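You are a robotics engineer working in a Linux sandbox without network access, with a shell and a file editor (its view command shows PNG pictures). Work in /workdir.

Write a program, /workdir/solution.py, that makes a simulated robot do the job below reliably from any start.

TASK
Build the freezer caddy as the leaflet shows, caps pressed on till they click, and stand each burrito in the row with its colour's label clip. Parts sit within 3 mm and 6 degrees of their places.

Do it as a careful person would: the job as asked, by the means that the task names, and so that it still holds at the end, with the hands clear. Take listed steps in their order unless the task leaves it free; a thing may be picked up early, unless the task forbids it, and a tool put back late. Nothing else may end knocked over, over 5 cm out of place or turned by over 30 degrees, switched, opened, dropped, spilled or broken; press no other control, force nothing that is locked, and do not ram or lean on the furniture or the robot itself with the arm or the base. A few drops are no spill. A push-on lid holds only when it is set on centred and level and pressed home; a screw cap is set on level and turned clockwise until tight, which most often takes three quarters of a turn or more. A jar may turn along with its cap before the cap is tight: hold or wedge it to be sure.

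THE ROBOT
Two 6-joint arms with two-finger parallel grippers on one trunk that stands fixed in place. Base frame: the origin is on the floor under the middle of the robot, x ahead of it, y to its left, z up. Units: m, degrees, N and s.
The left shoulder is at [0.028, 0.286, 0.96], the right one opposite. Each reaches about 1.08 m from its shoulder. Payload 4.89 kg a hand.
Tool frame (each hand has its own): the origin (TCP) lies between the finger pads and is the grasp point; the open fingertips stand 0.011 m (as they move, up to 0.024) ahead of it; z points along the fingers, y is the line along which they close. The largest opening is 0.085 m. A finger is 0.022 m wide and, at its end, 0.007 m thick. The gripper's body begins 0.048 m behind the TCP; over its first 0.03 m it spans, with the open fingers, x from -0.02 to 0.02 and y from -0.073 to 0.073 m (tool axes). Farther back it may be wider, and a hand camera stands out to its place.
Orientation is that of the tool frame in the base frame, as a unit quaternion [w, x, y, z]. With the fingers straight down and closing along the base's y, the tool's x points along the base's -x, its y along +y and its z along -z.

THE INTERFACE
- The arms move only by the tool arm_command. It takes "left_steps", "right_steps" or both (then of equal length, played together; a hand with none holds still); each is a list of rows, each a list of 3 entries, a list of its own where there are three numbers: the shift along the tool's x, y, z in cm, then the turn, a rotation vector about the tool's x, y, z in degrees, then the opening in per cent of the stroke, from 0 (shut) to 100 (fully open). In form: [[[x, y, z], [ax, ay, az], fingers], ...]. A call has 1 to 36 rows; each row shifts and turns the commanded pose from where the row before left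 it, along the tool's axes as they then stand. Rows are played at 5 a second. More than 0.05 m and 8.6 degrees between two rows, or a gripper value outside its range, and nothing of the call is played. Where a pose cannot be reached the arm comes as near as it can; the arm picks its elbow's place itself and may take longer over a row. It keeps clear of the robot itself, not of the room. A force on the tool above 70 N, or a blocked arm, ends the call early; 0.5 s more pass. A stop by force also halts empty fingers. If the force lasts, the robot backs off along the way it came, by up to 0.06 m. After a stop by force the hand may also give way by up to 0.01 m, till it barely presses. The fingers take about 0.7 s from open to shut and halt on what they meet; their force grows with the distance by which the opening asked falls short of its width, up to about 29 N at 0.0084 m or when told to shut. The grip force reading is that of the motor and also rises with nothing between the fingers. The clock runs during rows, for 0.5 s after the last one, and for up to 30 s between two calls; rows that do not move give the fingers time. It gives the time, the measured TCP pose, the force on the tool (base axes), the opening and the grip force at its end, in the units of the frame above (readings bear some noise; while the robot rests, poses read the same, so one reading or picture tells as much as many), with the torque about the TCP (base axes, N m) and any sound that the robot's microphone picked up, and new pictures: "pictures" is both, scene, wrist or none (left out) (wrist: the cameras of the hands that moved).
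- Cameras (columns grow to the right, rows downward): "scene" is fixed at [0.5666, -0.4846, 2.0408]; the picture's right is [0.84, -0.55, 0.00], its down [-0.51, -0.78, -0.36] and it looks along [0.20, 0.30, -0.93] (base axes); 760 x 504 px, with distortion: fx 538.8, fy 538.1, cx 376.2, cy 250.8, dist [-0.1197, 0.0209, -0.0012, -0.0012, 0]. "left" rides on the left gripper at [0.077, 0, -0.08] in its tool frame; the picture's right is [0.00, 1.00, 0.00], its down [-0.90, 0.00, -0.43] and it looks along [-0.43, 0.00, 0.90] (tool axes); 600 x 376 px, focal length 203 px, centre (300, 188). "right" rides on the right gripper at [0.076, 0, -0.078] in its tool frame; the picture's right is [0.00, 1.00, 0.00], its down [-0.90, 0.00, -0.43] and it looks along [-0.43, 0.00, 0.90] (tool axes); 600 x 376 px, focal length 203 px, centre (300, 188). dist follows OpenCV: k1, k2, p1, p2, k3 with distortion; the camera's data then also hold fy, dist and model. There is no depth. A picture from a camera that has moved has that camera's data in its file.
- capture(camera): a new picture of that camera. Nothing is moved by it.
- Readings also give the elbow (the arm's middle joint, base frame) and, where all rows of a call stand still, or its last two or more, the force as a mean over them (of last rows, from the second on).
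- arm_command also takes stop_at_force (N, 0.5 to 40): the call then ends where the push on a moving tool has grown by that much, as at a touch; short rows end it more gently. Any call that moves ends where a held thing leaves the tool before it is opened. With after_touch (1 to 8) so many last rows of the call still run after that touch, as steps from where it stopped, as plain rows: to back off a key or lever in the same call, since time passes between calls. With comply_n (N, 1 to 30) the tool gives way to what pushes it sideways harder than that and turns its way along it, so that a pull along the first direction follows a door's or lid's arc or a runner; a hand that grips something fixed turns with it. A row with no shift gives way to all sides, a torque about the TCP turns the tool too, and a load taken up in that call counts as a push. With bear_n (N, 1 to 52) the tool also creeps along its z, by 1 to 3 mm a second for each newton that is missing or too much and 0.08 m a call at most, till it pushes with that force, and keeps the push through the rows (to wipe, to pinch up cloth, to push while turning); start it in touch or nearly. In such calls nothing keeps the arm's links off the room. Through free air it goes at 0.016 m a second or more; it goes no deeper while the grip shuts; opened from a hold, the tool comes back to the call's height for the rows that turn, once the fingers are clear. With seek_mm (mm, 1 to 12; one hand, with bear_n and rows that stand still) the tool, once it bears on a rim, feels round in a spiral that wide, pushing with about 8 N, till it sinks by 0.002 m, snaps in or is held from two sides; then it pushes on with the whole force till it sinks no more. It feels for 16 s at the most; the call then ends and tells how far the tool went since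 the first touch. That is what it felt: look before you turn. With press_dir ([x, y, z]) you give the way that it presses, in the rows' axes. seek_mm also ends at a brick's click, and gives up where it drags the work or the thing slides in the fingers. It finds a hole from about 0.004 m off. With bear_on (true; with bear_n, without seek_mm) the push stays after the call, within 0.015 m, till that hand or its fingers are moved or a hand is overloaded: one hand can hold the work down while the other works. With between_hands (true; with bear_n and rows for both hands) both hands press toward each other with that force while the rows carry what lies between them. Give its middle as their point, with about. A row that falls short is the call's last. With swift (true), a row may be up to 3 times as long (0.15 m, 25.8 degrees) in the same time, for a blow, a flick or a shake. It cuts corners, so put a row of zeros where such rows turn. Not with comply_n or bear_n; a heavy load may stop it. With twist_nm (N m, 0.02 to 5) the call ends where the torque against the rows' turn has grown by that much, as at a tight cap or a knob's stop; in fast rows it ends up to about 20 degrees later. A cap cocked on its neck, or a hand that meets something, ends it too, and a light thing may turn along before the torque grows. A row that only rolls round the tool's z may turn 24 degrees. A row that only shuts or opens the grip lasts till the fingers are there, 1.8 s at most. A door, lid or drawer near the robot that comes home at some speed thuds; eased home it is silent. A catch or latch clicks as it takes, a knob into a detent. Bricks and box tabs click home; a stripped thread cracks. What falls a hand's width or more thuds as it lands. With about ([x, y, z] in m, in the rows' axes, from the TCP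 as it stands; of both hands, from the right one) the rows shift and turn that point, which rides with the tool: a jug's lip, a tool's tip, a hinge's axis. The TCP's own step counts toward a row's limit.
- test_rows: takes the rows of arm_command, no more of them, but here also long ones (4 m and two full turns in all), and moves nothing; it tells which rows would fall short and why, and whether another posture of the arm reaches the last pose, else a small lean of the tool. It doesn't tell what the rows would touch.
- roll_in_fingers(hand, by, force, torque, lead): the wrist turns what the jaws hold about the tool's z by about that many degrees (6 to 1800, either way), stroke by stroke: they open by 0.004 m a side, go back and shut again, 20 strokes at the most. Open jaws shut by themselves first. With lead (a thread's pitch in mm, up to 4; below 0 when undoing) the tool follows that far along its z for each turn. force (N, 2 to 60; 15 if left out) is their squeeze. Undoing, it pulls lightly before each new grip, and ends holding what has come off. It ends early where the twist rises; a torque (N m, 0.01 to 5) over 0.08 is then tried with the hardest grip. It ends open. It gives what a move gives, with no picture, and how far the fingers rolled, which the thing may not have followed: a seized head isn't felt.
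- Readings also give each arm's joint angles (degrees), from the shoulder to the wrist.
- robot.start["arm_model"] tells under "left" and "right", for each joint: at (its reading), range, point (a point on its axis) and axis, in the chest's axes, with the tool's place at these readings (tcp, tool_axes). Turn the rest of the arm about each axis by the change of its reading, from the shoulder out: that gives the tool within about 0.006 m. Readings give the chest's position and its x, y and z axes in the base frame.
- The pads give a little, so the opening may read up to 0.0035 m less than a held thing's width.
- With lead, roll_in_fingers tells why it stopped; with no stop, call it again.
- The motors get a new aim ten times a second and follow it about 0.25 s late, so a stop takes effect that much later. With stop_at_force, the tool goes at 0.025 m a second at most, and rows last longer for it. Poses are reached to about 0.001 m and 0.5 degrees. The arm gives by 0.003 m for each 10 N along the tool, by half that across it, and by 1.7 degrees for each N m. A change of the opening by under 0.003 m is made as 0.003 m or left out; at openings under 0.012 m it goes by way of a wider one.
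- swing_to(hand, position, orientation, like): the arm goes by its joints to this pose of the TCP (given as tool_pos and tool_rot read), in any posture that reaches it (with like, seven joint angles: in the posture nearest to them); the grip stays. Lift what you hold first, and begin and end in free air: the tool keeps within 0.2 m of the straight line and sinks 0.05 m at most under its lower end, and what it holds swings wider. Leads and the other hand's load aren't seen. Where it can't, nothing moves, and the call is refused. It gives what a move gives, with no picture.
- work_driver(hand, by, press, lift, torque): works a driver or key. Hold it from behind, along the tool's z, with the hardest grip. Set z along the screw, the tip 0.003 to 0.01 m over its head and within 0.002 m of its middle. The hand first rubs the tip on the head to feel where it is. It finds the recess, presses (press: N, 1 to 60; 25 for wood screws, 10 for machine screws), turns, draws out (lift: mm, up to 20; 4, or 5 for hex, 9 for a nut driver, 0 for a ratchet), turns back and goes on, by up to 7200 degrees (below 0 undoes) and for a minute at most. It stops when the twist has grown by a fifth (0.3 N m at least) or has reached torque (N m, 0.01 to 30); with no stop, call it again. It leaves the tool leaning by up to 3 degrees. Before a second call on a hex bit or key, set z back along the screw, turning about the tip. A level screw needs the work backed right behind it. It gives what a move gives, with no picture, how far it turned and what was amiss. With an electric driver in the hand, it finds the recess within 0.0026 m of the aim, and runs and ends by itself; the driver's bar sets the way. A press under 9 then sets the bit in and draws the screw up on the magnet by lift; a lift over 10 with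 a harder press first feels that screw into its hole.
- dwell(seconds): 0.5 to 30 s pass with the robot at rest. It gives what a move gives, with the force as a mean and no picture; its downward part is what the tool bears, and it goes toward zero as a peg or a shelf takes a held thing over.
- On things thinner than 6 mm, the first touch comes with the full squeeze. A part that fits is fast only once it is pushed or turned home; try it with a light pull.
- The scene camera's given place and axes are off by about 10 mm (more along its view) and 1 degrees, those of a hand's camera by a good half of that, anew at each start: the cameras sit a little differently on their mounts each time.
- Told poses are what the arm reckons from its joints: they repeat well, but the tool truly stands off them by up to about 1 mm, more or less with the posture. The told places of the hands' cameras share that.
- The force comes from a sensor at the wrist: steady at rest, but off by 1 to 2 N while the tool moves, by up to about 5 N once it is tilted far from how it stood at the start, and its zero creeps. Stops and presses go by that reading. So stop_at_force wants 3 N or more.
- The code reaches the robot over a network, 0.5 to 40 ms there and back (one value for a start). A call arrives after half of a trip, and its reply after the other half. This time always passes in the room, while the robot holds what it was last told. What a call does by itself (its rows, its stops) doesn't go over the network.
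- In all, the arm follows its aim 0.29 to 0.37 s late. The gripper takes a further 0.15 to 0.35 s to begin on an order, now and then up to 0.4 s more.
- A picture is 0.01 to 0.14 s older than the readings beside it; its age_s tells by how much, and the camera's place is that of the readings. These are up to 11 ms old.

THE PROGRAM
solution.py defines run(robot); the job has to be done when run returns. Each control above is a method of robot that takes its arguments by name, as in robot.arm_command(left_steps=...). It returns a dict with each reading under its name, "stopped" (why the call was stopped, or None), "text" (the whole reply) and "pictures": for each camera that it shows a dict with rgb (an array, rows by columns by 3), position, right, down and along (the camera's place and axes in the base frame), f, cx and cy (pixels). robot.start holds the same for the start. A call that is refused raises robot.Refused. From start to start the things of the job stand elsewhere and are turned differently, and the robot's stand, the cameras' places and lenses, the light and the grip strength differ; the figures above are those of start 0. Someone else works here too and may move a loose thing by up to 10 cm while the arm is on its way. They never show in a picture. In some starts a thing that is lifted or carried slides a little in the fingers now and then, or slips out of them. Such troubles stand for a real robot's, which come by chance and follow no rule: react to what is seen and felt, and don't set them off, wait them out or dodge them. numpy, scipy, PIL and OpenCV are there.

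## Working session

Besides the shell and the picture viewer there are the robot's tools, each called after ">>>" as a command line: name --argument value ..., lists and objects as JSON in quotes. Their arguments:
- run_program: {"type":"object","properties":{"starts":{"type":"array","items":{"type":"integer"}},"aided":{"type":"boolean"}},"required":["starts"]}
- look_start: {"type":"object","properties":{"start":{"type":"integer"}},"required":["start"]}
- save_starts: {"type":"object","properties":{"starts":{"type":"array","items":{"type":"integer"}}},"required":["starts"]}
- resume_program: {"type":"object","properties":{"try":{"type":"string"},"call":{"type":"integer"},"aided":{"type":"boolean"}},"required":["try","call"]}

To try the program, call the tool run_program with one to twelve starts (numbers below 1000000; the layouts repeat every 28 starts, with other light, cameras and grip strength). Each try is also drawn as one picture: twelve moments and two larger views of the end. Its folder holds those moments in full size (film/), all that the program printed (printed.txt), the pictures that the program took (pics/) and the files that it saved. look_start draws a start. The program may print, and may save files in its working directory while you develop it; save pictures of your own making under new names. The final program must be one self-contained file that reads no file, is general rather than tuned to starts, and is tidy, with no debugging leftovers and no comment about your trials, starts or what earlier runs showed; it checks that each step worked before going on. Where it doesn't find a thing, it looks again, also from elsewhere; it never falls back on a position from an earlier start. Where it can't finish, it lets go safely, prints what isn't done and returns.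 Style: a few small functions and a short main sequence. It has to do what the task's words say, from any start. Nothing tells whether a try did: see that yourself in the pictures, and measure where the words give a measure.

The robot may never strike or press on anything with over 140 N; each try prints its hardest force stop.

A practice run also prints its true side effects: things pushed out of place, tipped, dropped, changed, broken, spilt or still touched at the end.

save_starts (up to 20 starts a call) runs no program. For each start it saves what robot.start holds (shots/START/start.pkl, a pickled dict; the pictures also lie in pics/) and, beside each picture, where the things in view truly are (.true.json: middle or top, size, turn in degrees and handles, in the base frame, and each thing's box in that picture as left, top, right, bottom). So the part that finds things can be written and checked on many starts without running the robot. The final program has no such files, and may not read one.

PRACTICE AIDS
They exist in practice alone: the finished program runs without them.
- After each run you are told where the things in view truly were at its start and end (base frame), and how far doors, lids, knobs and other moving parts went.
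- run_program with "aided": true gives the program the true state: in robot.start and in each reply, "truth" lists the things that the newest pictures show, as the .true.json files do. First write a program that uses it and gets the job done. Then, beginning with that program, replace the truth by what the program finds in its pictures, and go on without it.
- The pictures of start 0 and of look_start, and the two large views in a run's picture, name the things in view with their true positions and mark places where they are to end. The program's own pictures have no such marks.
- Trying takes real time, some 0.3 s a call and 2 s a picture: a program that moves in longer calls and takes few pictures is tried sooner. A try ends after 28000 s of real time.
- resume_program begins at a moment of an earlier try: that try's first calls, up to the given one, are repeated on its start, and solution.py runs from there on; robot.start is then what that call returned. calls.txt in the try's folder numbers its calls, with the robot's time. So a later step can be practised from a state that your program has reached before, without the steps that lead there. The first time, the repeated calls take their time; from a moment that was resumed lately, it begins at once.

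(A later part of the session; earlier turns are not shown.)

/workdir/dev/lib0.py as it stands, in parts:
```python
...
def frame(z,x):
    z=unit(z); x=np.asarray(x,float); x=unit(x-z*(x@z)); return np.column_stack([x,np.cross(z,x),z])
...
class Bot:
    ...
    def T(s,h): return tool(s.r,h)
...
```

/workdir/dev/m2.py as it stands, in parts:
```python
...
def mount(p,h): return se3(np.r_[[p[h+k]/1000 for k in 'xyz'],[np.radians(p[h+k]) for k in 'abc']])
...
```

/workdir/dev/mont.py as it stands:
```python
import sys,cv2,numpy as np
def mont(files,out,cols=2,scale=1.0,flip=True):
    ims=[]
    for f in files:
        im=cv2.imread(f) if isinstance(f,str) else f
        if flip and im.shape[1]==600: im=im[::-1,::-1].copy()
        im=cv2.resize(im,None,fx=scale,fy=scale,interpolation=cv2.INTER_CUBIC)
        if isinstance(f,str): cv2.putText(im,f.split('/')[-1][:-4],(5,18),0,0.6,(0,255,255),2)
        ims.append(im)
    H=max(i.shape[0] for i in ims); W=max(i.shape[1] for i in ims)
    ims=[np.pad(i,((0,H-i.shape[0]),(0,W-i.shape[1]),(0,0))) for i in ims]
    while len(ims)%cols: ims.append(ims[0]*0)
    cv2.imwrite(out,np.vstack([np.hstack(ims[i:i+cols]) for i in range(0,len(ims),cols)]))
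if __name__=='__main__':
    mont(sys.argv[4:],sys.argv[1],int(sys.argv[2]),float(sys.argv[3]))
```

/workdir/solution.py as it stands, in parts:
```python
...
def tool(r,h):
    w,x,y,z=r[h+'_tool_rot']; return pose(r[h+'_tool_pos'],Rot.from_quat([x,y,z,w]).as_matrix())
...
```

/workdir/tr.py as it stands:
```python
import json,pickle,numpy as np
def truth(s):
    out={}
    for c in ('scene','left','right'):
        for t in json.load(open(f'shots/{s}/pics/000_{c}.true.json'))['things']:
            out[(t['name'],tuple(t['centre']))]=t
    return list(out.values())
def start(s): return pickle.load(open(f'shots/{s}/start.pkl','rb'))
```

View /workdir/v/a.png

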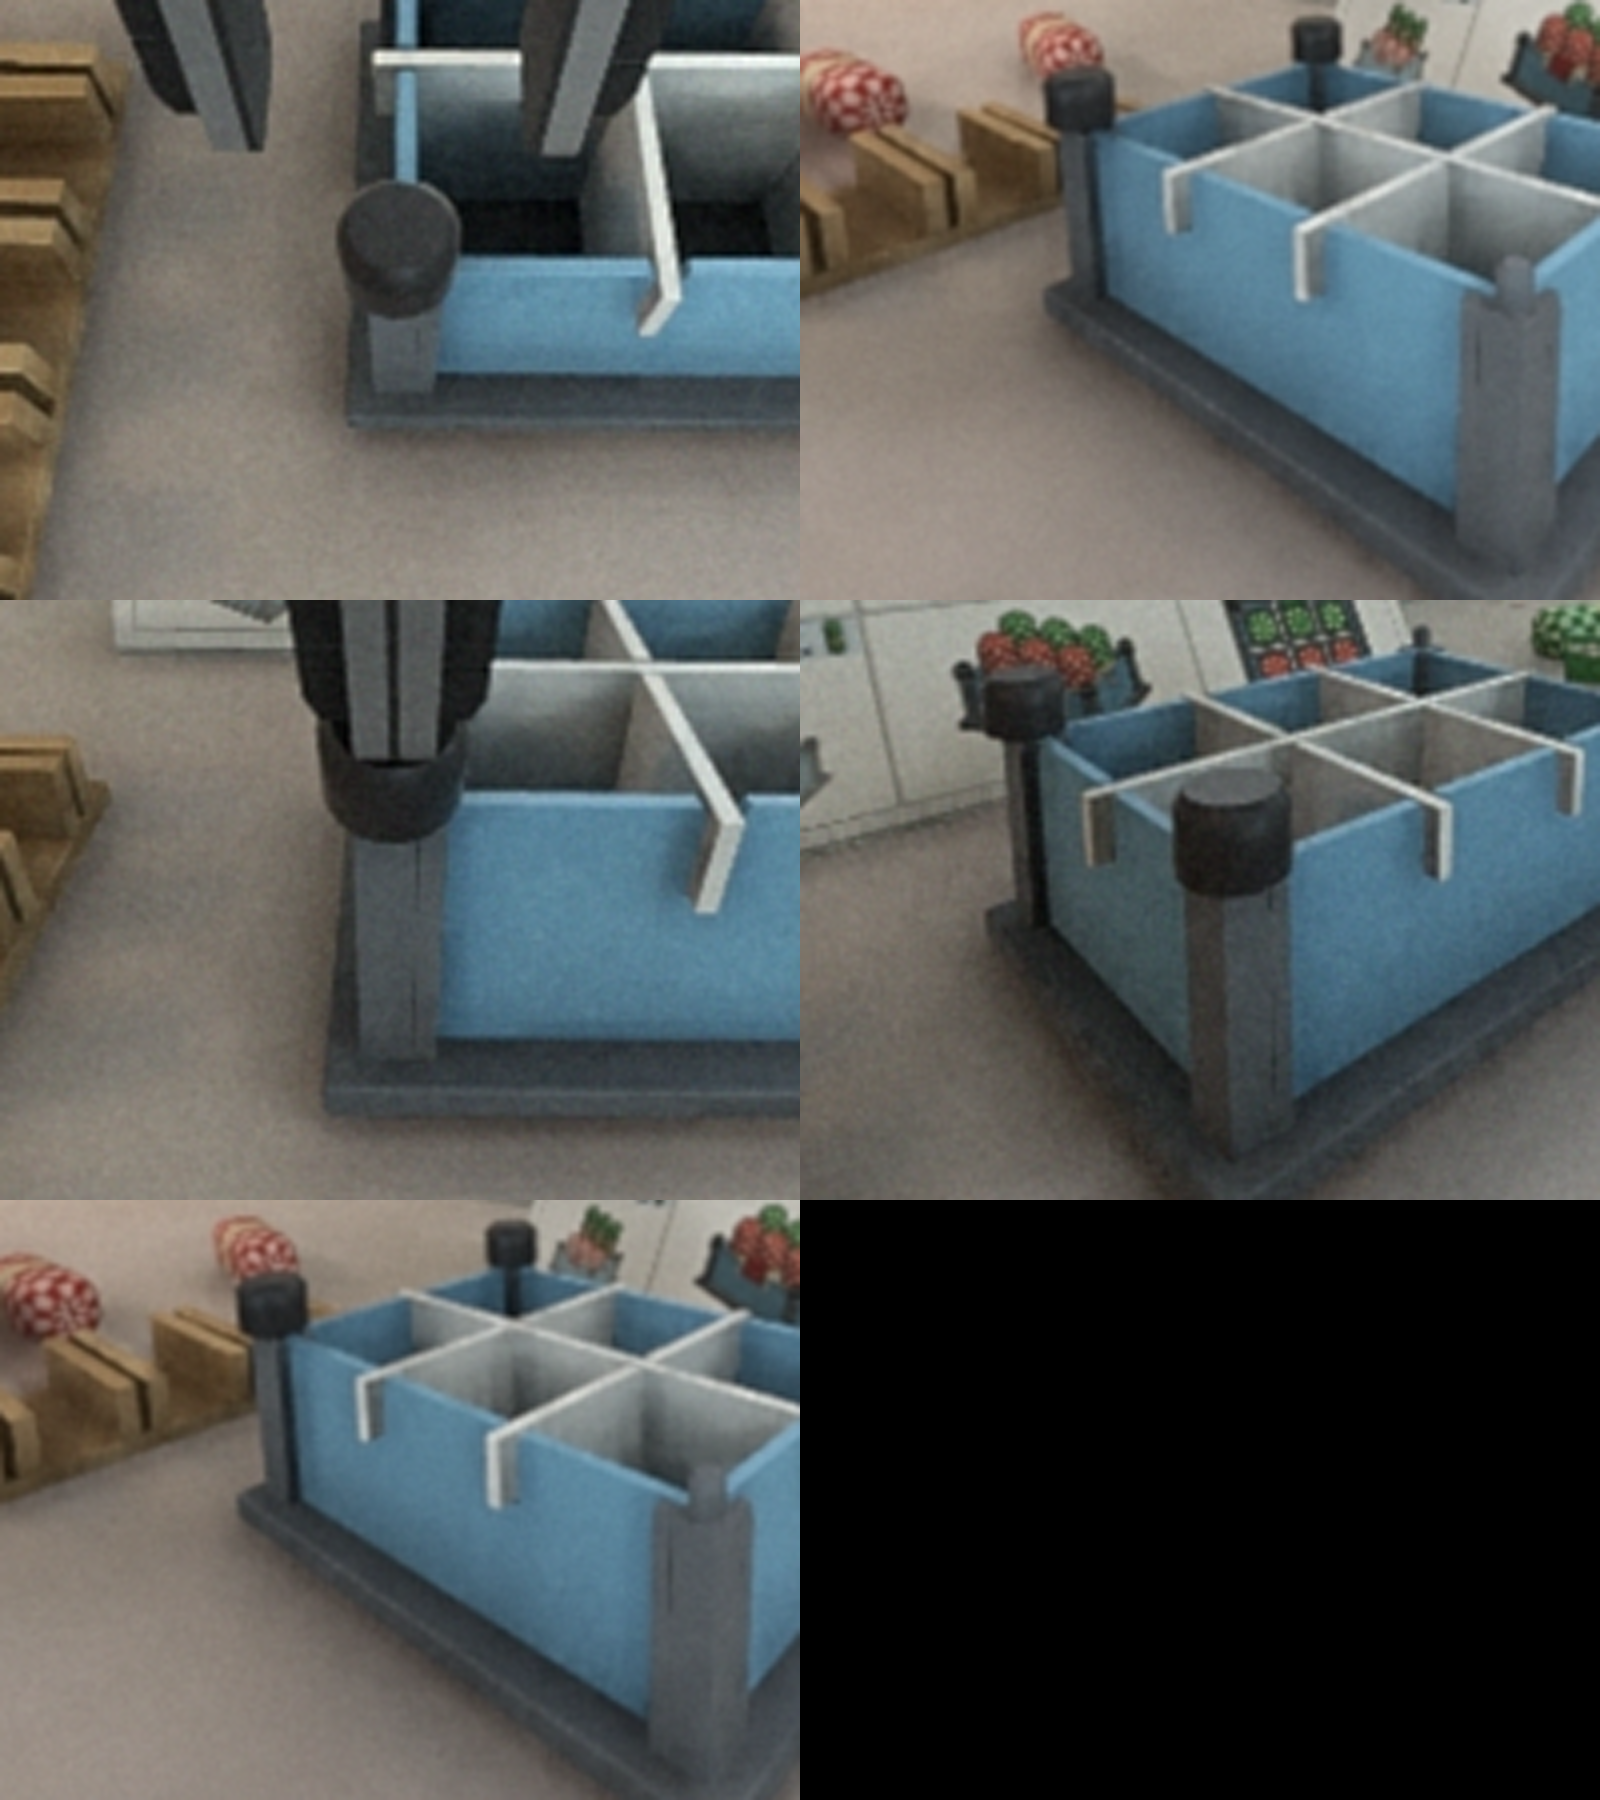

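```bash
cd /workdir; python3 - <<'E'
from tr import *
s=start(3)
for j in s['arm_model']['right']['joints'] if 'joints' in s['arm_model']['right'] else [s['arm_model']['right']]: print(j)
p=s['pictures']['right']; print({k:v for k,v in p.items() if k!='rgb'})
for k in (0,5,9,17): 
    p=start(k)['pictures']; print([(c,p[c]['f'],p[c]['cx'],p[c]['cy'],p[c]['rgb'].shape,p[c].get('dist')) for c in ('left','right')])
import re
E
mkdir -p src; cat > src/a_geometry.py <<'E'
"""Build the freezer caddy and fill it, with two arms and their hand cameras.

Lengths are in mm, angles in degrees, poses are 4 x 4 matrices in the robot's base frame.
The caddy's own frame lies on the counter under its middle: x to the right, y to the back.
"""
from functools import lru_cache
from itertools import product

import cv2
import numpy as np
from numpy.linalg import inv, norm
from scipy.optimize import least_squares
from scipy.spatial.transform import Rotation


class Trouble(Exception):
    """A step did not work out."""


# ---------------------------------------------------------------- poses

def shift(x=0, y=0, z=0):
    pose = np.eye(4)
    pose[:3, 3] = x, y, z
    return pose


def turn(x=0, y=0, z=0):
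    pose = np.eye(4)
    pose[:3, :3] = cv2.Rodrigues(np.radians([x, y, z]))[0]
    return pose


def nudge(amounts):
    """The pose for six numbers: a shift and a rotation vector."""
    return shift(*amounts[:3]) @ turn(*amounts[3:])


def offset(a, b):
    """The six numbers that lead from pose a to pose b, in a's axes."""
    step = inv(a) @ b
    return np.r_[step[:3, 3], Rotation.from_matrix(step[:3, :3]).as_rotvec(degrees=True)]


def placed(pose, points):
    return points @ pose[:3, :3].T + pose[:3, 3]


DOWN = turn(y=180)  # fingers down, camera on the side of -x


def pointing(heading, tilt):
    """A tool orientation whose fingers lean by tilt toward heading."""
    return turn(z=heading) @ turn(y=-tilt) @ DOWN
E
cat > dev/k2.py <<'E'
UPPER, FORE, WRIST, SIDE, HAND = 425, 392, 100, 134, 242
def joints(side, pose):
    wrist = pose[:3, 3] - HAND * pose[:3, 2] - [60, 420 * side, 960]
    out = np.sqrt(max(wrist[0] ** 2 + wrist[1] ** 2 - SIDE ** 2, 1))
    heading = np.degrees(np.arctan2(wrist[1], wrist[0]) + side * np.arctan2(SIDE, out))
    pitch, lean, spin = Rotation.from_matrix((turn(z=-heading) @ pose @ DOWN)[:3, :3]).as_euler("YXZ")
    out, up = out - WRIST * np.cos(pitch), wrist[2] + WRIST * np.sin(pitch)
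    elbow = np.arccos(np.clip((out ** 2 + up ** 2 - UPPER ** 2 - FORE ** 2) / (2 * UPPER * FORE), -1, 1))
    shoulder = np.arctan2(out, up) - np.arctan2(FORE * np.sin(elbow), UPPER + FORE * np.cos(elbow))
    return np.r_[heading, np.degrees([shoulder, elbow, pitch, lean, spin])]
def frames(side, q):
    heading, shoulder, elbow, pitch, lean, spin = q
    forearm = shift(60, 420 * side, 960) @ turn(z=heading) @ turn(y=shoulder) @ shift(z=UPPER) @ turn(y=elbow)
    wrist = forearm @ shift(0, -side * SIDE, FORE) @ turn(y=pitch - shoulder - elbow)
    return forearm, wrist, wrist @ shift(WRIST) @ turn(x=lean) @ turn(z=spin) @ DOWN @ shift(z=HAND)
E
cd dev; cat > t4.py <<'E'
exec(open('../src/a_geometry.py').read()); exec(open('k2.py').read())
import pickle
L=pickle.load(open('../runs/008_start3/log.pkl','rb'))
for l in L[::3]:
    r=l['r']; h=l['cam']; s=1 if h=='left' else -1
    w,x,y,z=r[h+'_tool_rot']; T=shift(*np.array(r[h+'_tool_pos'])*1000); T[:3,:3]=Rotation.from_quat([x,y,z,w]).as_matrix()
    q=joints(s,T); F=frames(s,q)
    print(h,q.round(1),r[h+'_joint angles'],offset(T,F[2]).round(2),(F[0][:3,3]-np.array(r[h+'_elbow'])*1000).round(1))
import timeit; print(timeit.timeit(lambda:joints(1,T),number=1000),timeit.timeit(lambda:frames(1,q),number=1000))
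E
python3 t4.py
```

```text
{'at': [20.12, -2.03, 0.0, 81.68, 79.81, 89.85, 20.06], 'range': [[-170.0, 170.0], [-95.0, 112.0], [0.0, 0.0], [2.0, 164.0], [-66.0, 273.0], [-170.0, 170.0], [-175.0, 175.0]], 'point': [[0.06, -0.42, 0.0], [0.0125, -0.2904, 0.0], [0.0125, -0.2904, 0.0], [0.0435, -0.4186, 0.4247], [0.4056, -0.2859, 0.4952], [0.3619, -0.1667, 0.4952], [0.456, -0.132, 0.3954]], 'axis': [[0.0, 0.0, 1.0], [-0.344, 0.939, 0.0], [0.0, 0.0, 0.0], [-0.344, 0.939, 0.0], [0.344, -0.939, 0.0], [-0.939, -0.344, -0.0027], [0.0016, 0.0034, -1.0]], 'slides': [False, False, False, False, False, False, False], 'tcp': [0.4562, -0.1315, 0.2534], 'tool_axes': [[-1.0, -0.0011, -0.0016], [-0.0011, 1.0, 0.0034], [0.0016, 0.0034, -1.0]]}
{'position': array([ 0.3795, -0.1319,  1.2928]), 'right': array([-0.0016,  1.    ,  0.0043]), 'down': array([ 9.021e-01, -5.000e-04,  4.316e-01]), 'along': array([ 0.4316,  0.0047, -0.9021]), 'f': 203.3, 'cx': 300.0, 'cy': 188.0, 'age_s': 0.053}
[('left', 203.3, 300.0, 188.0, (376, 600, 3), None), ('right', 203.3, 300.0, 188.0, (376, 600, 3), None)]
[('left', 203.3, 300.0, 188.0, (376, 600, 3), None), ('right', 203.3, 300.0, 188.0, (376, 600, 3), None)]
[('left', 203.3, 300.0, 188.0, (376, 600, 3), None), ('right', 203.3, 300.0, 188.0, (376, 600, 3), None)]
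[('left', 203.3, 300.0, 188.0, (376, 600, 3), None), ('right', 203.3, 300.0, 188.0, (376, 600, 3), None)]
right [  3.2  62.6  15.6   8.4  28.7 -73.3] [3.2, 62.4, 0.0, 16.2, 70.2, 61.3, 73.4] [ 0.  0.  0. -0.  0.  0.] [ 0.7 -7.  -1.4]
left [ -9.7   7.6 118.7 -52.3 -11.1  -8.5] [9.6, 7.6, 0.0, 118.6, 178.5, 78.8, -8.5] [ 0.  0.  0. -0. -0.  0.] [1.6 6.3 0.4]
left [-16.3  19.7  91.7  -0.3  -0.1  34. ] [16.3, 19.7, 0.0, 91.7, 111.7, 89.9, 34.0] [ 0.  0. -0. -0. -0. -0.] [ 2.4  7.1 -0. ]
right [  7.9  20.3  99.3 -40.   38.8  36.7] [7.9, 20.3, 0.0, 99.2, 159.5, 51.3, -36.7] [ 0.  0.  0. -0. -0. -0.] [ 1.2 -6.8 -0.4]
left [-22.4  24.3  84.7   0.3  -0.   40.1] [22.5, 24.3, 0.0, 84.7, 108.7, 90.0, 40.1] [-0.  0.  0. -0. -0. -0.] [2.6 6.4 0.4]
left [-12.2  27.3  75.5  -0.2  -0.3  29.9] [12.2, 27.3, 0.0, 75.5, 103.0, 89.7, 29.9] [-0. -0.  0. -0. -0.  0.] [ 1.5  6.9 -0.4]
left [-15.4  14.  113.6 -71.4 -18.5  -6.1] [15.4, 14.0, 0.0, 113.6, 199.0, 71.6, -6.1] [ 0.  0. -0. -0. -0. -0.] [1.9 6.5 0.1]
right [26.8 49.1 35.   0.3 -0.3 80.8] [26.8, 49.1, 0.0, 35.2, 84.0, 90.2, -80.8] [ 0.  0.  0.  0. -0.  0.] [ 3.9 -5.9 -0.1]Traceback (most recent call last):
  File "/workdir/dev/t4.py", line 6, in <module>
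    w,x,y,z=r[h+'_tool_rot']; T=shift(*np.array(r[h+'_tool_pos'])*1000); T[:3,:3]=Rotation.from_quat([x,y,z,w]).as_matrix()
            ~^^^^^^^^^^^^^^^
KeyError: 'scene_tool_rot'
```

```bash
cd /workdir; cat > src/c_arm.py <<'E'


# ---------------------------------------------------------------- arms

UPPER, FORE, WRIST, SIDE, HAND = 425, 392, 100, 134, 242  # link lengths
OPEN = 85


def camera_pose(picture):
    pose = shift(*np.multiply(picture["position"], 1000))
    axes = np.column_stack([picture[key] for key in ("right", "down", "along")])
    pose[:3, :3] = Rotation.from_matrix(axes).as_matrix()
    return pose


class Arm:
    """One arm: its readings, its kinematics and its moves.

    A posture is (heading, shoulder, elbow, hand pitch, hand lean, hand spin)."""

    def __init__(self, robot, name):
        self.robot, self.name, self.side = robot, name, 1 if name == "left" else -1
        self.foot = shift(60, 420 * self.side, 960)
        self.home = shift(450, 380 * self.side, 1200) @ DOWN
        self.opening = OPEN
        self.read(robot.start)
        self.told_mount = inv(self.pose) @ camera_pose(robot.start["pictures"][name])
        self.mount = self.told_mount

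    def read(self, reply):
        w, x, y, z = reply[self.name + "_tool_rot"]
        self.pose = shift(*np.multiply(reply[self.name + "_tool_pos"], 1000))
        self.pose[:3, :3] = Rotation.from_quat([x, y, z, w]).as_matrix()
        self.gap = reply[self.name + "_finger_gap"] * 1000
        self.force = np.array(reply[self.name + "_wrist_force"])
        self.stopped, self.heard = reply["stopped"], str(reply.get("heard", ""))

    def posture(self, pose):
        wrist = placed(inv(self.foot) @ pose, np.array([0, 0, -HAND]))
        out = np.sqrt(max(wrist[0] ** 2 + wrist[1] ** 2 - SIDE ** 2, 1))
        heading = np.degrees(np.arctan2(wrist[1], wrist[0]) + self.side * np.arctan2(SIDE, out))
        hand = turn(z=-heading) @ pose @ DOWN
        pitch, lean = np.arctan2(hand[0, 2], hand[2, 2]), -np.arcsin(np.clip(hand[1, 2], -1, 1))
        spin = np.arctan2(hand[1, 0], hand[1, 1])
        out, up = out - WRIST * np.cos(pitch), wrist[2] + WRIST * np.sin(pitch)
        elbow = np.arccos(np.clip((out ** 2 + up ** 2 - UPPER ** 2 - FORE ** 2) / (2 * UPPER * FORE), -1, 1))
        shoulder = np.arctan2(out, up) - np.arctan2(FORE * np.sin(elbow), UPPER + FORE * np.cos(elbow))
        return np.r_[heading, np.degrees([shoulder, elbow, pitch, lean, spin])]

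    def links(self, posture):
        """The poses of forearm, wrist and tool."""
        heading, shoulder, elbow, pitch, lean, spin = posture
        forearm = self.foot @ turn(z=heading) @ turn(y=shoulder) @ shift(z=UPPER) @ turn(y=elbow)
        wrist = forearm @ shift(0, -self.side * SIDE, FORE) @ turn(y=pitch - shoulder - elbow)
        return forearm, wrist, wrist @ shift(WRIST) @ turn(x=lean) @ turn(z=spin) @ DOWN @ shift(z=HAND)

    def reaches(self, pose):
        _, _, elbow, _, lean, spin = self.posture(pose)
        return 13 < elbow < 150 and abs(lean) < 70 and abs(spin) < 168

    def arc(self, postures):
        """Tool poses, a row apart, along a path that is straight in the joints."""
        poses = []
        for a, b in zip(postures, postures[1:]):
            change = abs(b - a)
            count = int(max(change[:3].sum() / 3.5, norm(change[3:]) / 6.5 + change[0] / 8)) + 1
            poses += [self.links(a + (b - a) * i / count)[2] for i in range(1, count + 1)]
        return poses

    def play(self, rows, **options):
        for first in range(0, len(rows), 36):
            self.read(self.robot.arm_command(**{self.name + "_steps": rows[first:first + 36]}, **options))
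            if self.stopped:
                return

    def follow(self, poses, step=45, rest=1, **options):
        """Move through these poses in straight lines."""
        rows, here, fingers = [], self.pose, self.opening / OPEN * 100
        for goal in poses:
            way = offset(here, goal)
            count = int(max(norm(way[:3]) / step, norm(way[3:]) / 8.3)) + 1
            for i in range(count):
                stride = turn(*way[3:] * i / count)[:3, :3].T @ way[:3] / count
                rows.append([list(stride / 10), list(way[3:] / count), fingers])
            here = goal
        self.play(rows + [[[0, 0, 0], [0, 0, 0], fingers]] * rest, **options)

    def grip(self, opening):
        self.opening = opening
        self.play([[[0, 0, 0], [0, 0, 0], opening / OPEN * 100]])
E
cat > dev/collect.py <<'E'
import pickle
def looking(arm, target, orientation, distance):
    sight = orientation[:3,:3] @ [-0.14,0,0.99]
    return shift(*(target - distance*sight)) @ orientation @ shift(*-arm.mount[:3,3])
def run(robot):
    arms=[Arm(robot,n) for n in ('left','right')]; log=[]
    truth={(t['name'],tuple(t['centre'])):t for t in robot.start['truth']}
    b=[t for t in truth.values() if t['name']=='caddy base'][0]
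    B=shift(b['centre'][0]*1000,b['centre'][1]*1000,910)@turn(z=b['yaw']); hd=b['yaw']+90
    def go(a,T):
        a.follow(a.arc([a.posture(a.pose),a.posture(T)]),rest=2)
        print(a.name,a.posture(T).round(0),offset(T,a.pose).round(1),a.stopped)
    for a in arms: go(a,a.home)
    for a in arms:
        s=a.side
        V=[('first',np.array([800,100*s,910.]),pointing(0,25),430)]
        for az,tilt,d in ((0,10,270),(-s*80,15,280),(s*60,20,280),(-s*45,55,280)):
            V.append(('cal',placed(B,np.array([0,0,30.])),pointing(hd+az,tilt),d))
        V+=[('survey',placed(B,np.array([-s*200,-60,0.])),pointing(hd,5),380),('survey',placed(B,np.array([-s*420,20,0.])),pointing(hd,15),400),('survey',placed(B,np.array([-s*260,110,0.])),pointing(hd,25),360)]
        for tag,t,R,d in V:
            T=looking(a,t,R,d)
            for k in range(20):
                if a.reaches(T): break
                T=shift(-10)@T
            go(a,T)
            r=robot.capture(camera=a.name); log.append(dict(tag=tag,arm=a.name,pose=a.pose,pic=r['pictures'][a.name],gap=a.gap,told=a.told_mount,truth=r['truth'],back=k))
        go(a,a.home)
    pickle.dump(log,open('log.pkl','wb'))
    if TEST:
        a=arms[0]
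        for row in [[[0,0,0],[d,0,0]] for d in (.1,.1,.1,.2,.2,-.2,-.3,-.1,.3,.4,-.4,.6,-.6)]+[[[d/10,0,0],[0,0,0]] for d in (.2,.2,.2,.4,.4,-.4,-.2,-.6,.6,.8,-.8,1.2,-1.2)]+[[[.02,.03,.5],[.2,0,0]],[[-.02,-.03,.5],[-.2,0,0]]]*2:
            T=a.pose; a.play([row+[100],[[0,0,0],[0,0,0],100]]); print(row,offset(T,a.pose).round(2))
E
(cat src/a_geometry.py src/c_arm.py; echo TEST=1; cat dev/collect.py) > solution.py
```

```text
(no output)
```

>>> run_program --starts '[19]' --aided true

```text
start 19: the program ran to its end; ended at 145 s after 68 calls; force stops 0; side effects: none; picture: runs/010_start19/film.png
truly, at the start (base frame, m): caddy base middle [0.846, 0.08, 0.951], turned -72.0 degrees; side panel middle [0.758, 0.288, 0.948], turned -72.0 degrees; end panel middle [0.663, 0.258, 0.948], turned -72.0 degrees; short divider middle [0.848, -0.155, 0.948], turned -72.0 degrees; side panel middle [0.806, 0.304, 0.948], turned -72.0 degrees; end panel middle [0.71, 0.273, 0.948], turned -72.0 degrees; short divider middle [0.896, -0.14, 0.948], turned -72.0 degrees; long divider middle [0.943, -0.125, 0.948], turned -72.0 degrees; label clip middle [0.728, -0.089, 0.927], turned 6.0 degrees; frozen burrito middle [0.613, 0.401, 0.931], turned 8.0 degrees; frozen burrito middle [0.681, 0.442, 0.931], turned 19.0 degrees; frozen burrito middle [0.767, 0.479, 0.931], turned 32.0 degrees; label clip middle [0.703, -0.03, 0.927], turned 176.0 degrees; frozen burrito middle [0.857, -0.344, 0.931], turned 14.0 degrees; frozen burrito middle [0.923, -0.31, 0.931], turned -161.0 degrees; frozen burrito middle [1.051, -0.287, 0.931], turned -149.0 degrees
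truly, at the end (base frame, m): caddy base middle [0.846, 0.08, 0.951], turned -72.0 degrees; side panel middle [0.758, 0.288, 0.948], turned -72.0 degrees; end panel middle [0.663, 0.258, 0.948], turned -72.0 degrees; short divider middle [0.848, -0.155, 0.948], turned -72.0 degrees; side panel middle [0.806, 0.304, 0.948], turned -72.0 degrees; end panel middle [0.71, 0.273, 0.948], turned -72.0 degrees; short divider middle [0.896, -0.14, 0.948], turned -72.0 degrees; long divider middle [0.943, -0.125, 0.948], turned -72.0 degrees; label clip middle [0.728, -0.089, 0.927], turned 6.0 degrees; frozen burrito middle [0.613, 0.401, 0.931], turned 8.0 degrees; frozen burrito middle [0.681, 0.442, 0.931], turned 19.0 degrees; frozen burrito middle [0.767, 0.479, 0.931], turned 32.0 degrees; label clip middle [0.703, -0.03, 0.927], turned 176.0 degrees; frozen burrito middle [0.857, -0.344, 0.931], turned 14.0 degrees; frozen burrito middle [0.923, -0.31, 0.931], turned -161.0 degrees; frozen burrito middle [1.051, -0.287, 0.931], turned -149.0 degrees
 -0.3  0.   0.2  0.2] None
right [ 27.  53.  17. -10.  -2.  -9.] [ 0.7  1.  -0.2 -0.1 -0.2 -0. ] None
right [22. 51. 18. -4. 15. 75.] [ 0.7 -0.4 -0.4 -0.1  0.2 -0.2] None
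right [ 36.  51.  19.  -4. -20. -77.] [ 0.3  0.6  0.2  0.1 -0.   0. ] None
right [  6.  30.  85. -38.  44.  42.] [-0.1 -0.4  0.4 -0.2 -0.1  0. ] None
right [12. 46. 15. -5.  1.  6.] [ 0.7  0.3 -0.5  0.2 -0.1  0.1] None
right [ -5.  44.  21. -14.   6.  22.] [ 0.2 -0.2  0.3  0.   0.1 -0.1] None
right [  7.  52.  18. -25.   5.  10.] [-0.5  0.1 -0.1 -0.1 -0.1  0.2] None
right [-14. -16.  95.  -0.   0.  14.] [-0.4 -0.9  1.  -0.1 -0.2 -0.1] None
[[0, 0, 0], [0.1, 0, 0]] [-0.   0.2  0.  -0.  -0.  -0. ]
[[0, 0, 0], [0.1, 0, 0]] [-0.  0.  0. -0. -0. -0.]
[[0, 0, 0], [0.1, 0, 0]] [-0.    0.1   0.    0.69 -0.11 -0.  ]
[[0, 0, 0], [0.2, 0, 0]] [ 0.    0.    0.   -0.11  0.11 -0.  ]
[[0, 0, 0], [0.2, 0, 0]] [ 0.  -0.1  0.  -0.   0.   0. ]
[[0, 0, 0], [-0.2, 0, 0]] [-0.   0.1 -0.  -0.   0.   0. ]
[[0, 0, 0], [-0.3, 0, 0]] [ 0. -0.  0. -0.  0.  0.]
[[0, 0, 0], [-0.1, 0, 0]] [ 0.  -0.1  0.  -0.   0.   0. ]
[[0, 0, 0], [0.3, 0, 0]] [-0.   0.1 -0.  -0.   0.   0. ]
[[0, 0, 0], [0.4, 0, 0]] [-0.    0.1  -0.    0.46 -0.11  0.  ]
[[0, 0, 0], [-0.4, 0, 0]] [ 0.   -0.2   0.   -0.34 -0.    0.  ]
[[0, 0, 0], [0.6, 0, 0]] [-0.    0.2  -0.    0.34  0.   -0.  ]
[[0, 0, 0], [-0.6, 0, 0]] [ 0.   -0.2   0.   -0.34 -0.    0.  ]
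[[0.02, 0, 0], [0, 0, 0]] [-0.   0.1 -0.  -0.  -0.  -0. ]
[[0.02, 0, 0], [0, 0, 0]] [ 1.   0.2 -0.2 -0.  -0.  -0. ]
[[0.02, 0, 0], [0, 0, 0]] [-0.1  -0.1   0.1  -0.11  0.11 -0.  ]
[[0.04, 0, 0], [0, 0, 0]] [ 0.   -0.    0.    0.11 -0.11  0.  ]
[[0.04, 0, 0], [0, 0, 0]] [ 1.1  -0.1  -0.   -0.11 -0.    0.  ]
[[-0.04, 0, 0], [0, 0, 0]] [-0.1  -0.    0.    0.11  0.   -0.  ]
[[-0.02, 0, 0], [0, 0, 0]] [-0.8  -0.    0.1  -0.11  0.11  0.11]
[[-0.06, 0, 0], [0, 0, 0]] [ 0.1   0.   -0.    0.   -0.11 -0.11]
[[0.06, 0, 0], [0, 0, 0]] [ 0.    0.    0.    0.11  0.   -0.  ]
[[0.08, 0, 0], [0, 0, 0]] [ 1.    0.1  -0.   -0.11 -0.    0.  ]
[[-0.08, 0, 0], [0, 0, 0]] [-1.   -0.    0.1  -0.    0.11 -0.  ]
[[0.12, 0, 0], [0, 0, 0]] [ 1.   -0.1  -0.1   0.   -0.11  0.  ]
[[-0.12, 0, 0], [0, 0, 0]] [-1.1   0.1   0.   -0.    0.11 -0.  ]
[[0.02, 0.03, 0.5], [0.2, 0, 0]] [ 0.1   0.02  5.2   0.   -0.11  0.  ]
[[-0.02, -0.03, 0.5], [-0.2, 0, 0]] [-0.09 -0.08  5.1  -0.    0.   -0.  ]
[[0.02, 0.03, 0.5], [0.2, 0, 0]] [ 0.01 -0.08  4.7  -0.    0.   -0.  ]
[[-0.02, -0.03, 0.5], [-0.2, 0, 0]] [ 0.11  0.02  5.1  -0.    0.   -0.  ]
```

```bash
cd /workdir; cat runs/010_start19/printed.txt; python3 dev/mont.py v/a.png 3 0.9 $(ls runs/010_start19/pics/*.png | tail -n +4)
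```

```text
left [ 14. -16.  95.  -0.  -0. -14.] [ 0.   0.2 -0.1  0.   0.   0. ] None
right [-14. -16.  95.  -0.   0.  14.] [-0.2  0.3  0.2  0.   0.   0. ] None
left [-19.  14.  71. -24.   8.  18.] [ 0.2 -0.  -0.  -0.   0.  -0.1] None
left [-16.  51.  20.  -8.   6.  34.] [-0.2  0.2  0.2 -0.   0.   0.2] None
left [-10.  47.  27.  -9. -12. -51.] [ 0.2  0.4 -0.3 -0.   0.1 -0.2] None
left [-24.  53.  13.   4.  20. 103.] [ 0.7  0.2 -0.1  0.4 -0.   0.1] None
left [ -6.  17. 109. -53. -17. -12.] [ 0.   0.1 -0.3  0.   0.4 -0.2] None
left [-4. 24. 52. -5.  2. 22.] [ 0.5  0.7  0.3  0.3 -0.3  0.1] None
left [ 17.   7.  76. -15.   0.   1.] [ 0.9 -0.1  0.1 -0.1  0.2  0.1] None
left [  1.  19.  73. -24.   7.  15.] [-0.9  0.2 -0.   0.  -0.1 -0.4] None
left [ 14. -16.  95.  -0.  -0. -14.] [-0.8 -0.1 -0.6 -0.3  0.  -0.2] None
right [ 19.  14.  70. -24.  -8. -18.] [ 0.  -0.1 -0.3  0.   0.2  0.2] None
right [ 27.  53.  17. -10.  -2.  -9.] [ 0.7  1.  -0.2 -0.1 -0.2 -0. ] None
right [22. 51. 18. -4. 15. 75.] [ 0.7 -0.4 -0.4 -0.1  0.2 -0.2] None
right [ 36.  51.  19.  -4. -20. -77.] [ 0.3  0.6  0.2  0.1 -0.   0. ] None
right [  6.  30.  85. -38.  44.  42.] [-0.1 -0.4  0.4 -0.2 -0.1  0. ] None
right [12. 46. 15. -5.  1.  6.] [ 0.7  0.3 -0.5  0.2 -0.1  0.1] None
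right [ -5.  44.  21. -14.   6.  22.] [ 0.2 -0.2  0.3  0.   0.1 -0.1] None
right [  7.  52.  18. -25.   5.  10.] [-0.5  0.1 -0.1 -0.1 -0.1  0.2] None
right [-14. -16.  95.  -0.   0.  14.] [-0.4 -0.9  1.  -0.1 -0.2 -0.1] None
[[0, 0, 0], [0.1, 0, 0]] [-0.   0.2  0.  -0.  -0.  -0. ]
[[0, 0, 0], [0.1, 0, 0]] [-0.  0.  0. -0. -0. -0.]
[[0, 0, 0], [0.1, 0, 0]] [-0.    0.1   0.    0.69 -0.11 -0.  ]
[[0, 0, 0], [0.2, 0, 0]] [ 0.    0.    0.   -0.11  0.11 -0.  ]
[[0, 0, 0], [0.2, 0, 0]] [ 0.  -0.1  0.  -0.   0.   0. ]
[[0, 0, 0], [-0.2, 0, 0]] [-0.   0.1 -0.  -0.   0.   0. ]
[[0, 0, 0], [-0.3, 0, 0]] [ 0. -0.  0. -0.  0.  0.]
[[0, 0, 0], [-0.1, 0, 0]] [ 0.  -0.1  0.  -0.   0.   0. ]
[[0, 0, 0], [0.3, 0, 0]] [-0.   0.1 -0.  -0.   0.   0. ]
[[0, 0, 0], [0.4, 0, 0]] [-0.    0.1  -0.    0.46 -0.11  0.  ]
[[0, 0, 0], [-0.4, 0, 0]] [ 0.   -0.2   0.   -0.34 -0.    0.  ]
[[0, 0, 0], [0.6, 0, 0]] [-0.    0.2  -0.    0.34  0.   -0.  ]
[[0, 0, 0], [-0.6, 0, 0]] [ 0.   -0.2   0.   -0.34 -0.    0.  ]
[[0.02, 0, 0], [0, 0, 0]] [-0.   0.1 -0.  -0.  -0.  -0. ]
[[0.02, 0, 0], [0, 0, 0]] [ 1.   0.2 -0.2 -0.  -0.  -0. ]
[[0.02, 0, 0], [0, 0, 0]] [-0.1  -0.1   0.1  -0.11  0.11 -0.  ]
[[0.04, 0, 0], [0, 0, 0]] [ 0.   -0.    0.    0.11 -0.11  0.  ]
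[[0.04, 0, 0], [0, 0, 0]] [ 1.1  -0.1  -0.   -0.11 -0.    0.  ]
[[-0.04, 0, 0], [0, 0, 0]] [-0.1  -0.    0.    0.11  0.   -0.  ]
[[-0.02, 0, 0], [0, 0, 0]] [-0.8  -0.    0.1  -0.11  0.11  0.11]
[[-0.06, 0, 0], [0, 0, 0]] [ 0.1   0.   -0.    0.   -0.11 -0.11]
[[0.06, 0, 0], [0, 0, 0]] [ 0.    0.    0.    0.11  0.   -0.  ]
[[0.08, 0, 0], [0, 0, 0]] [ 1.    0.1  -0.   -0.11 -0.    0.  ]
[[-0.08, 0, 0], [0, 0, 0]] [-1.   -0.    0.1  -0.    0.11 -0.  ]
[[0.12, 0, 0], [0, 0, 0]] [ 1.   -0.1  -0.1   0.   -0.11  0.  ]
[[-0.12, 0, 0], [0, 0, 0]] [-1.1   0.1   0.   -0.    0.11 -0.  ]
[[0.02, 0.03, 0.5], [0.2, 0, 0]] [ 0.1   0.02  5.2   0.   -0.11  0.  ]
[[-0.02, -0.03, 0.5], [-0.2, 0, 0]] [-0.09 -0.08  5.1  -0.    0.   -0.  ]
[[0.02, 0.03, 0.5], [0.2, 0, 0]] [ 0.01 -0.08  4.7  -0.    0.   -0.  ]
[[-0.02, -0.03, 0.5], [-0.2, 0, 0]] [ 0.11  0.02  5.1  -0.    0.   -0.  ]
```

View /workdir/v/a.png

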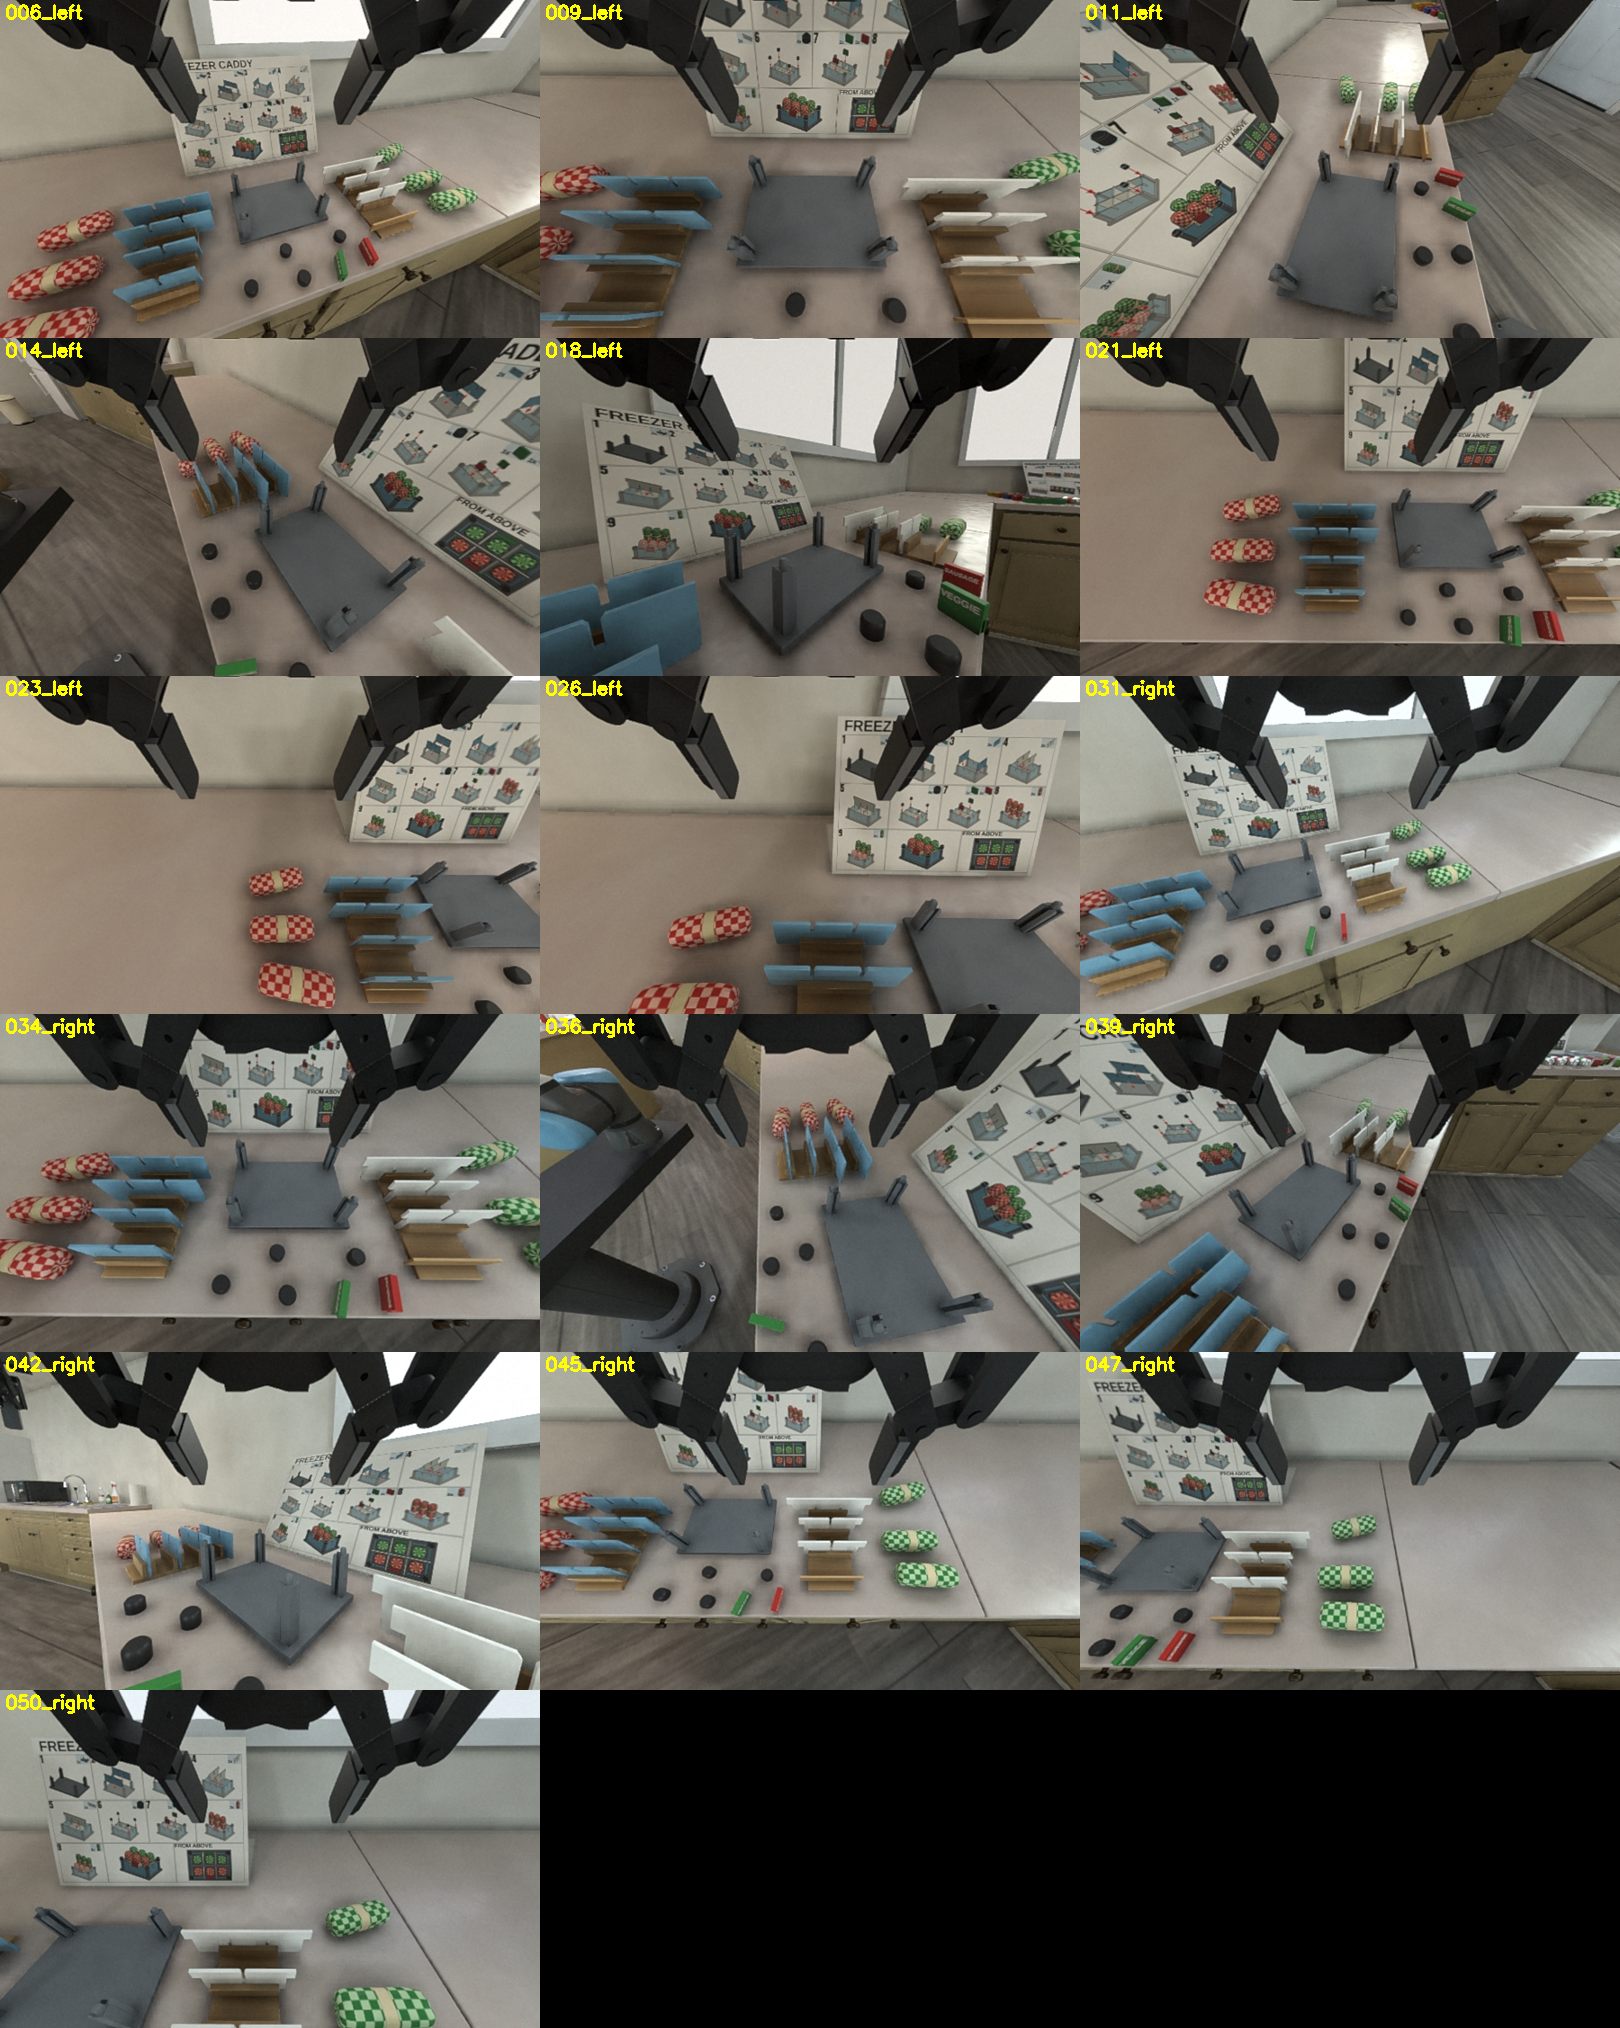

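```bash
cd /workdir; sed -i "s/^        print(a.name,a.posture.*/        if a.stopped: print(a.stopped)/" dev/collect.py; (cat src/a_geometry.py src/c_arm.py; echo TEST=0; cat dev/collect.py) > solution.py
```

```text
(no output)
```

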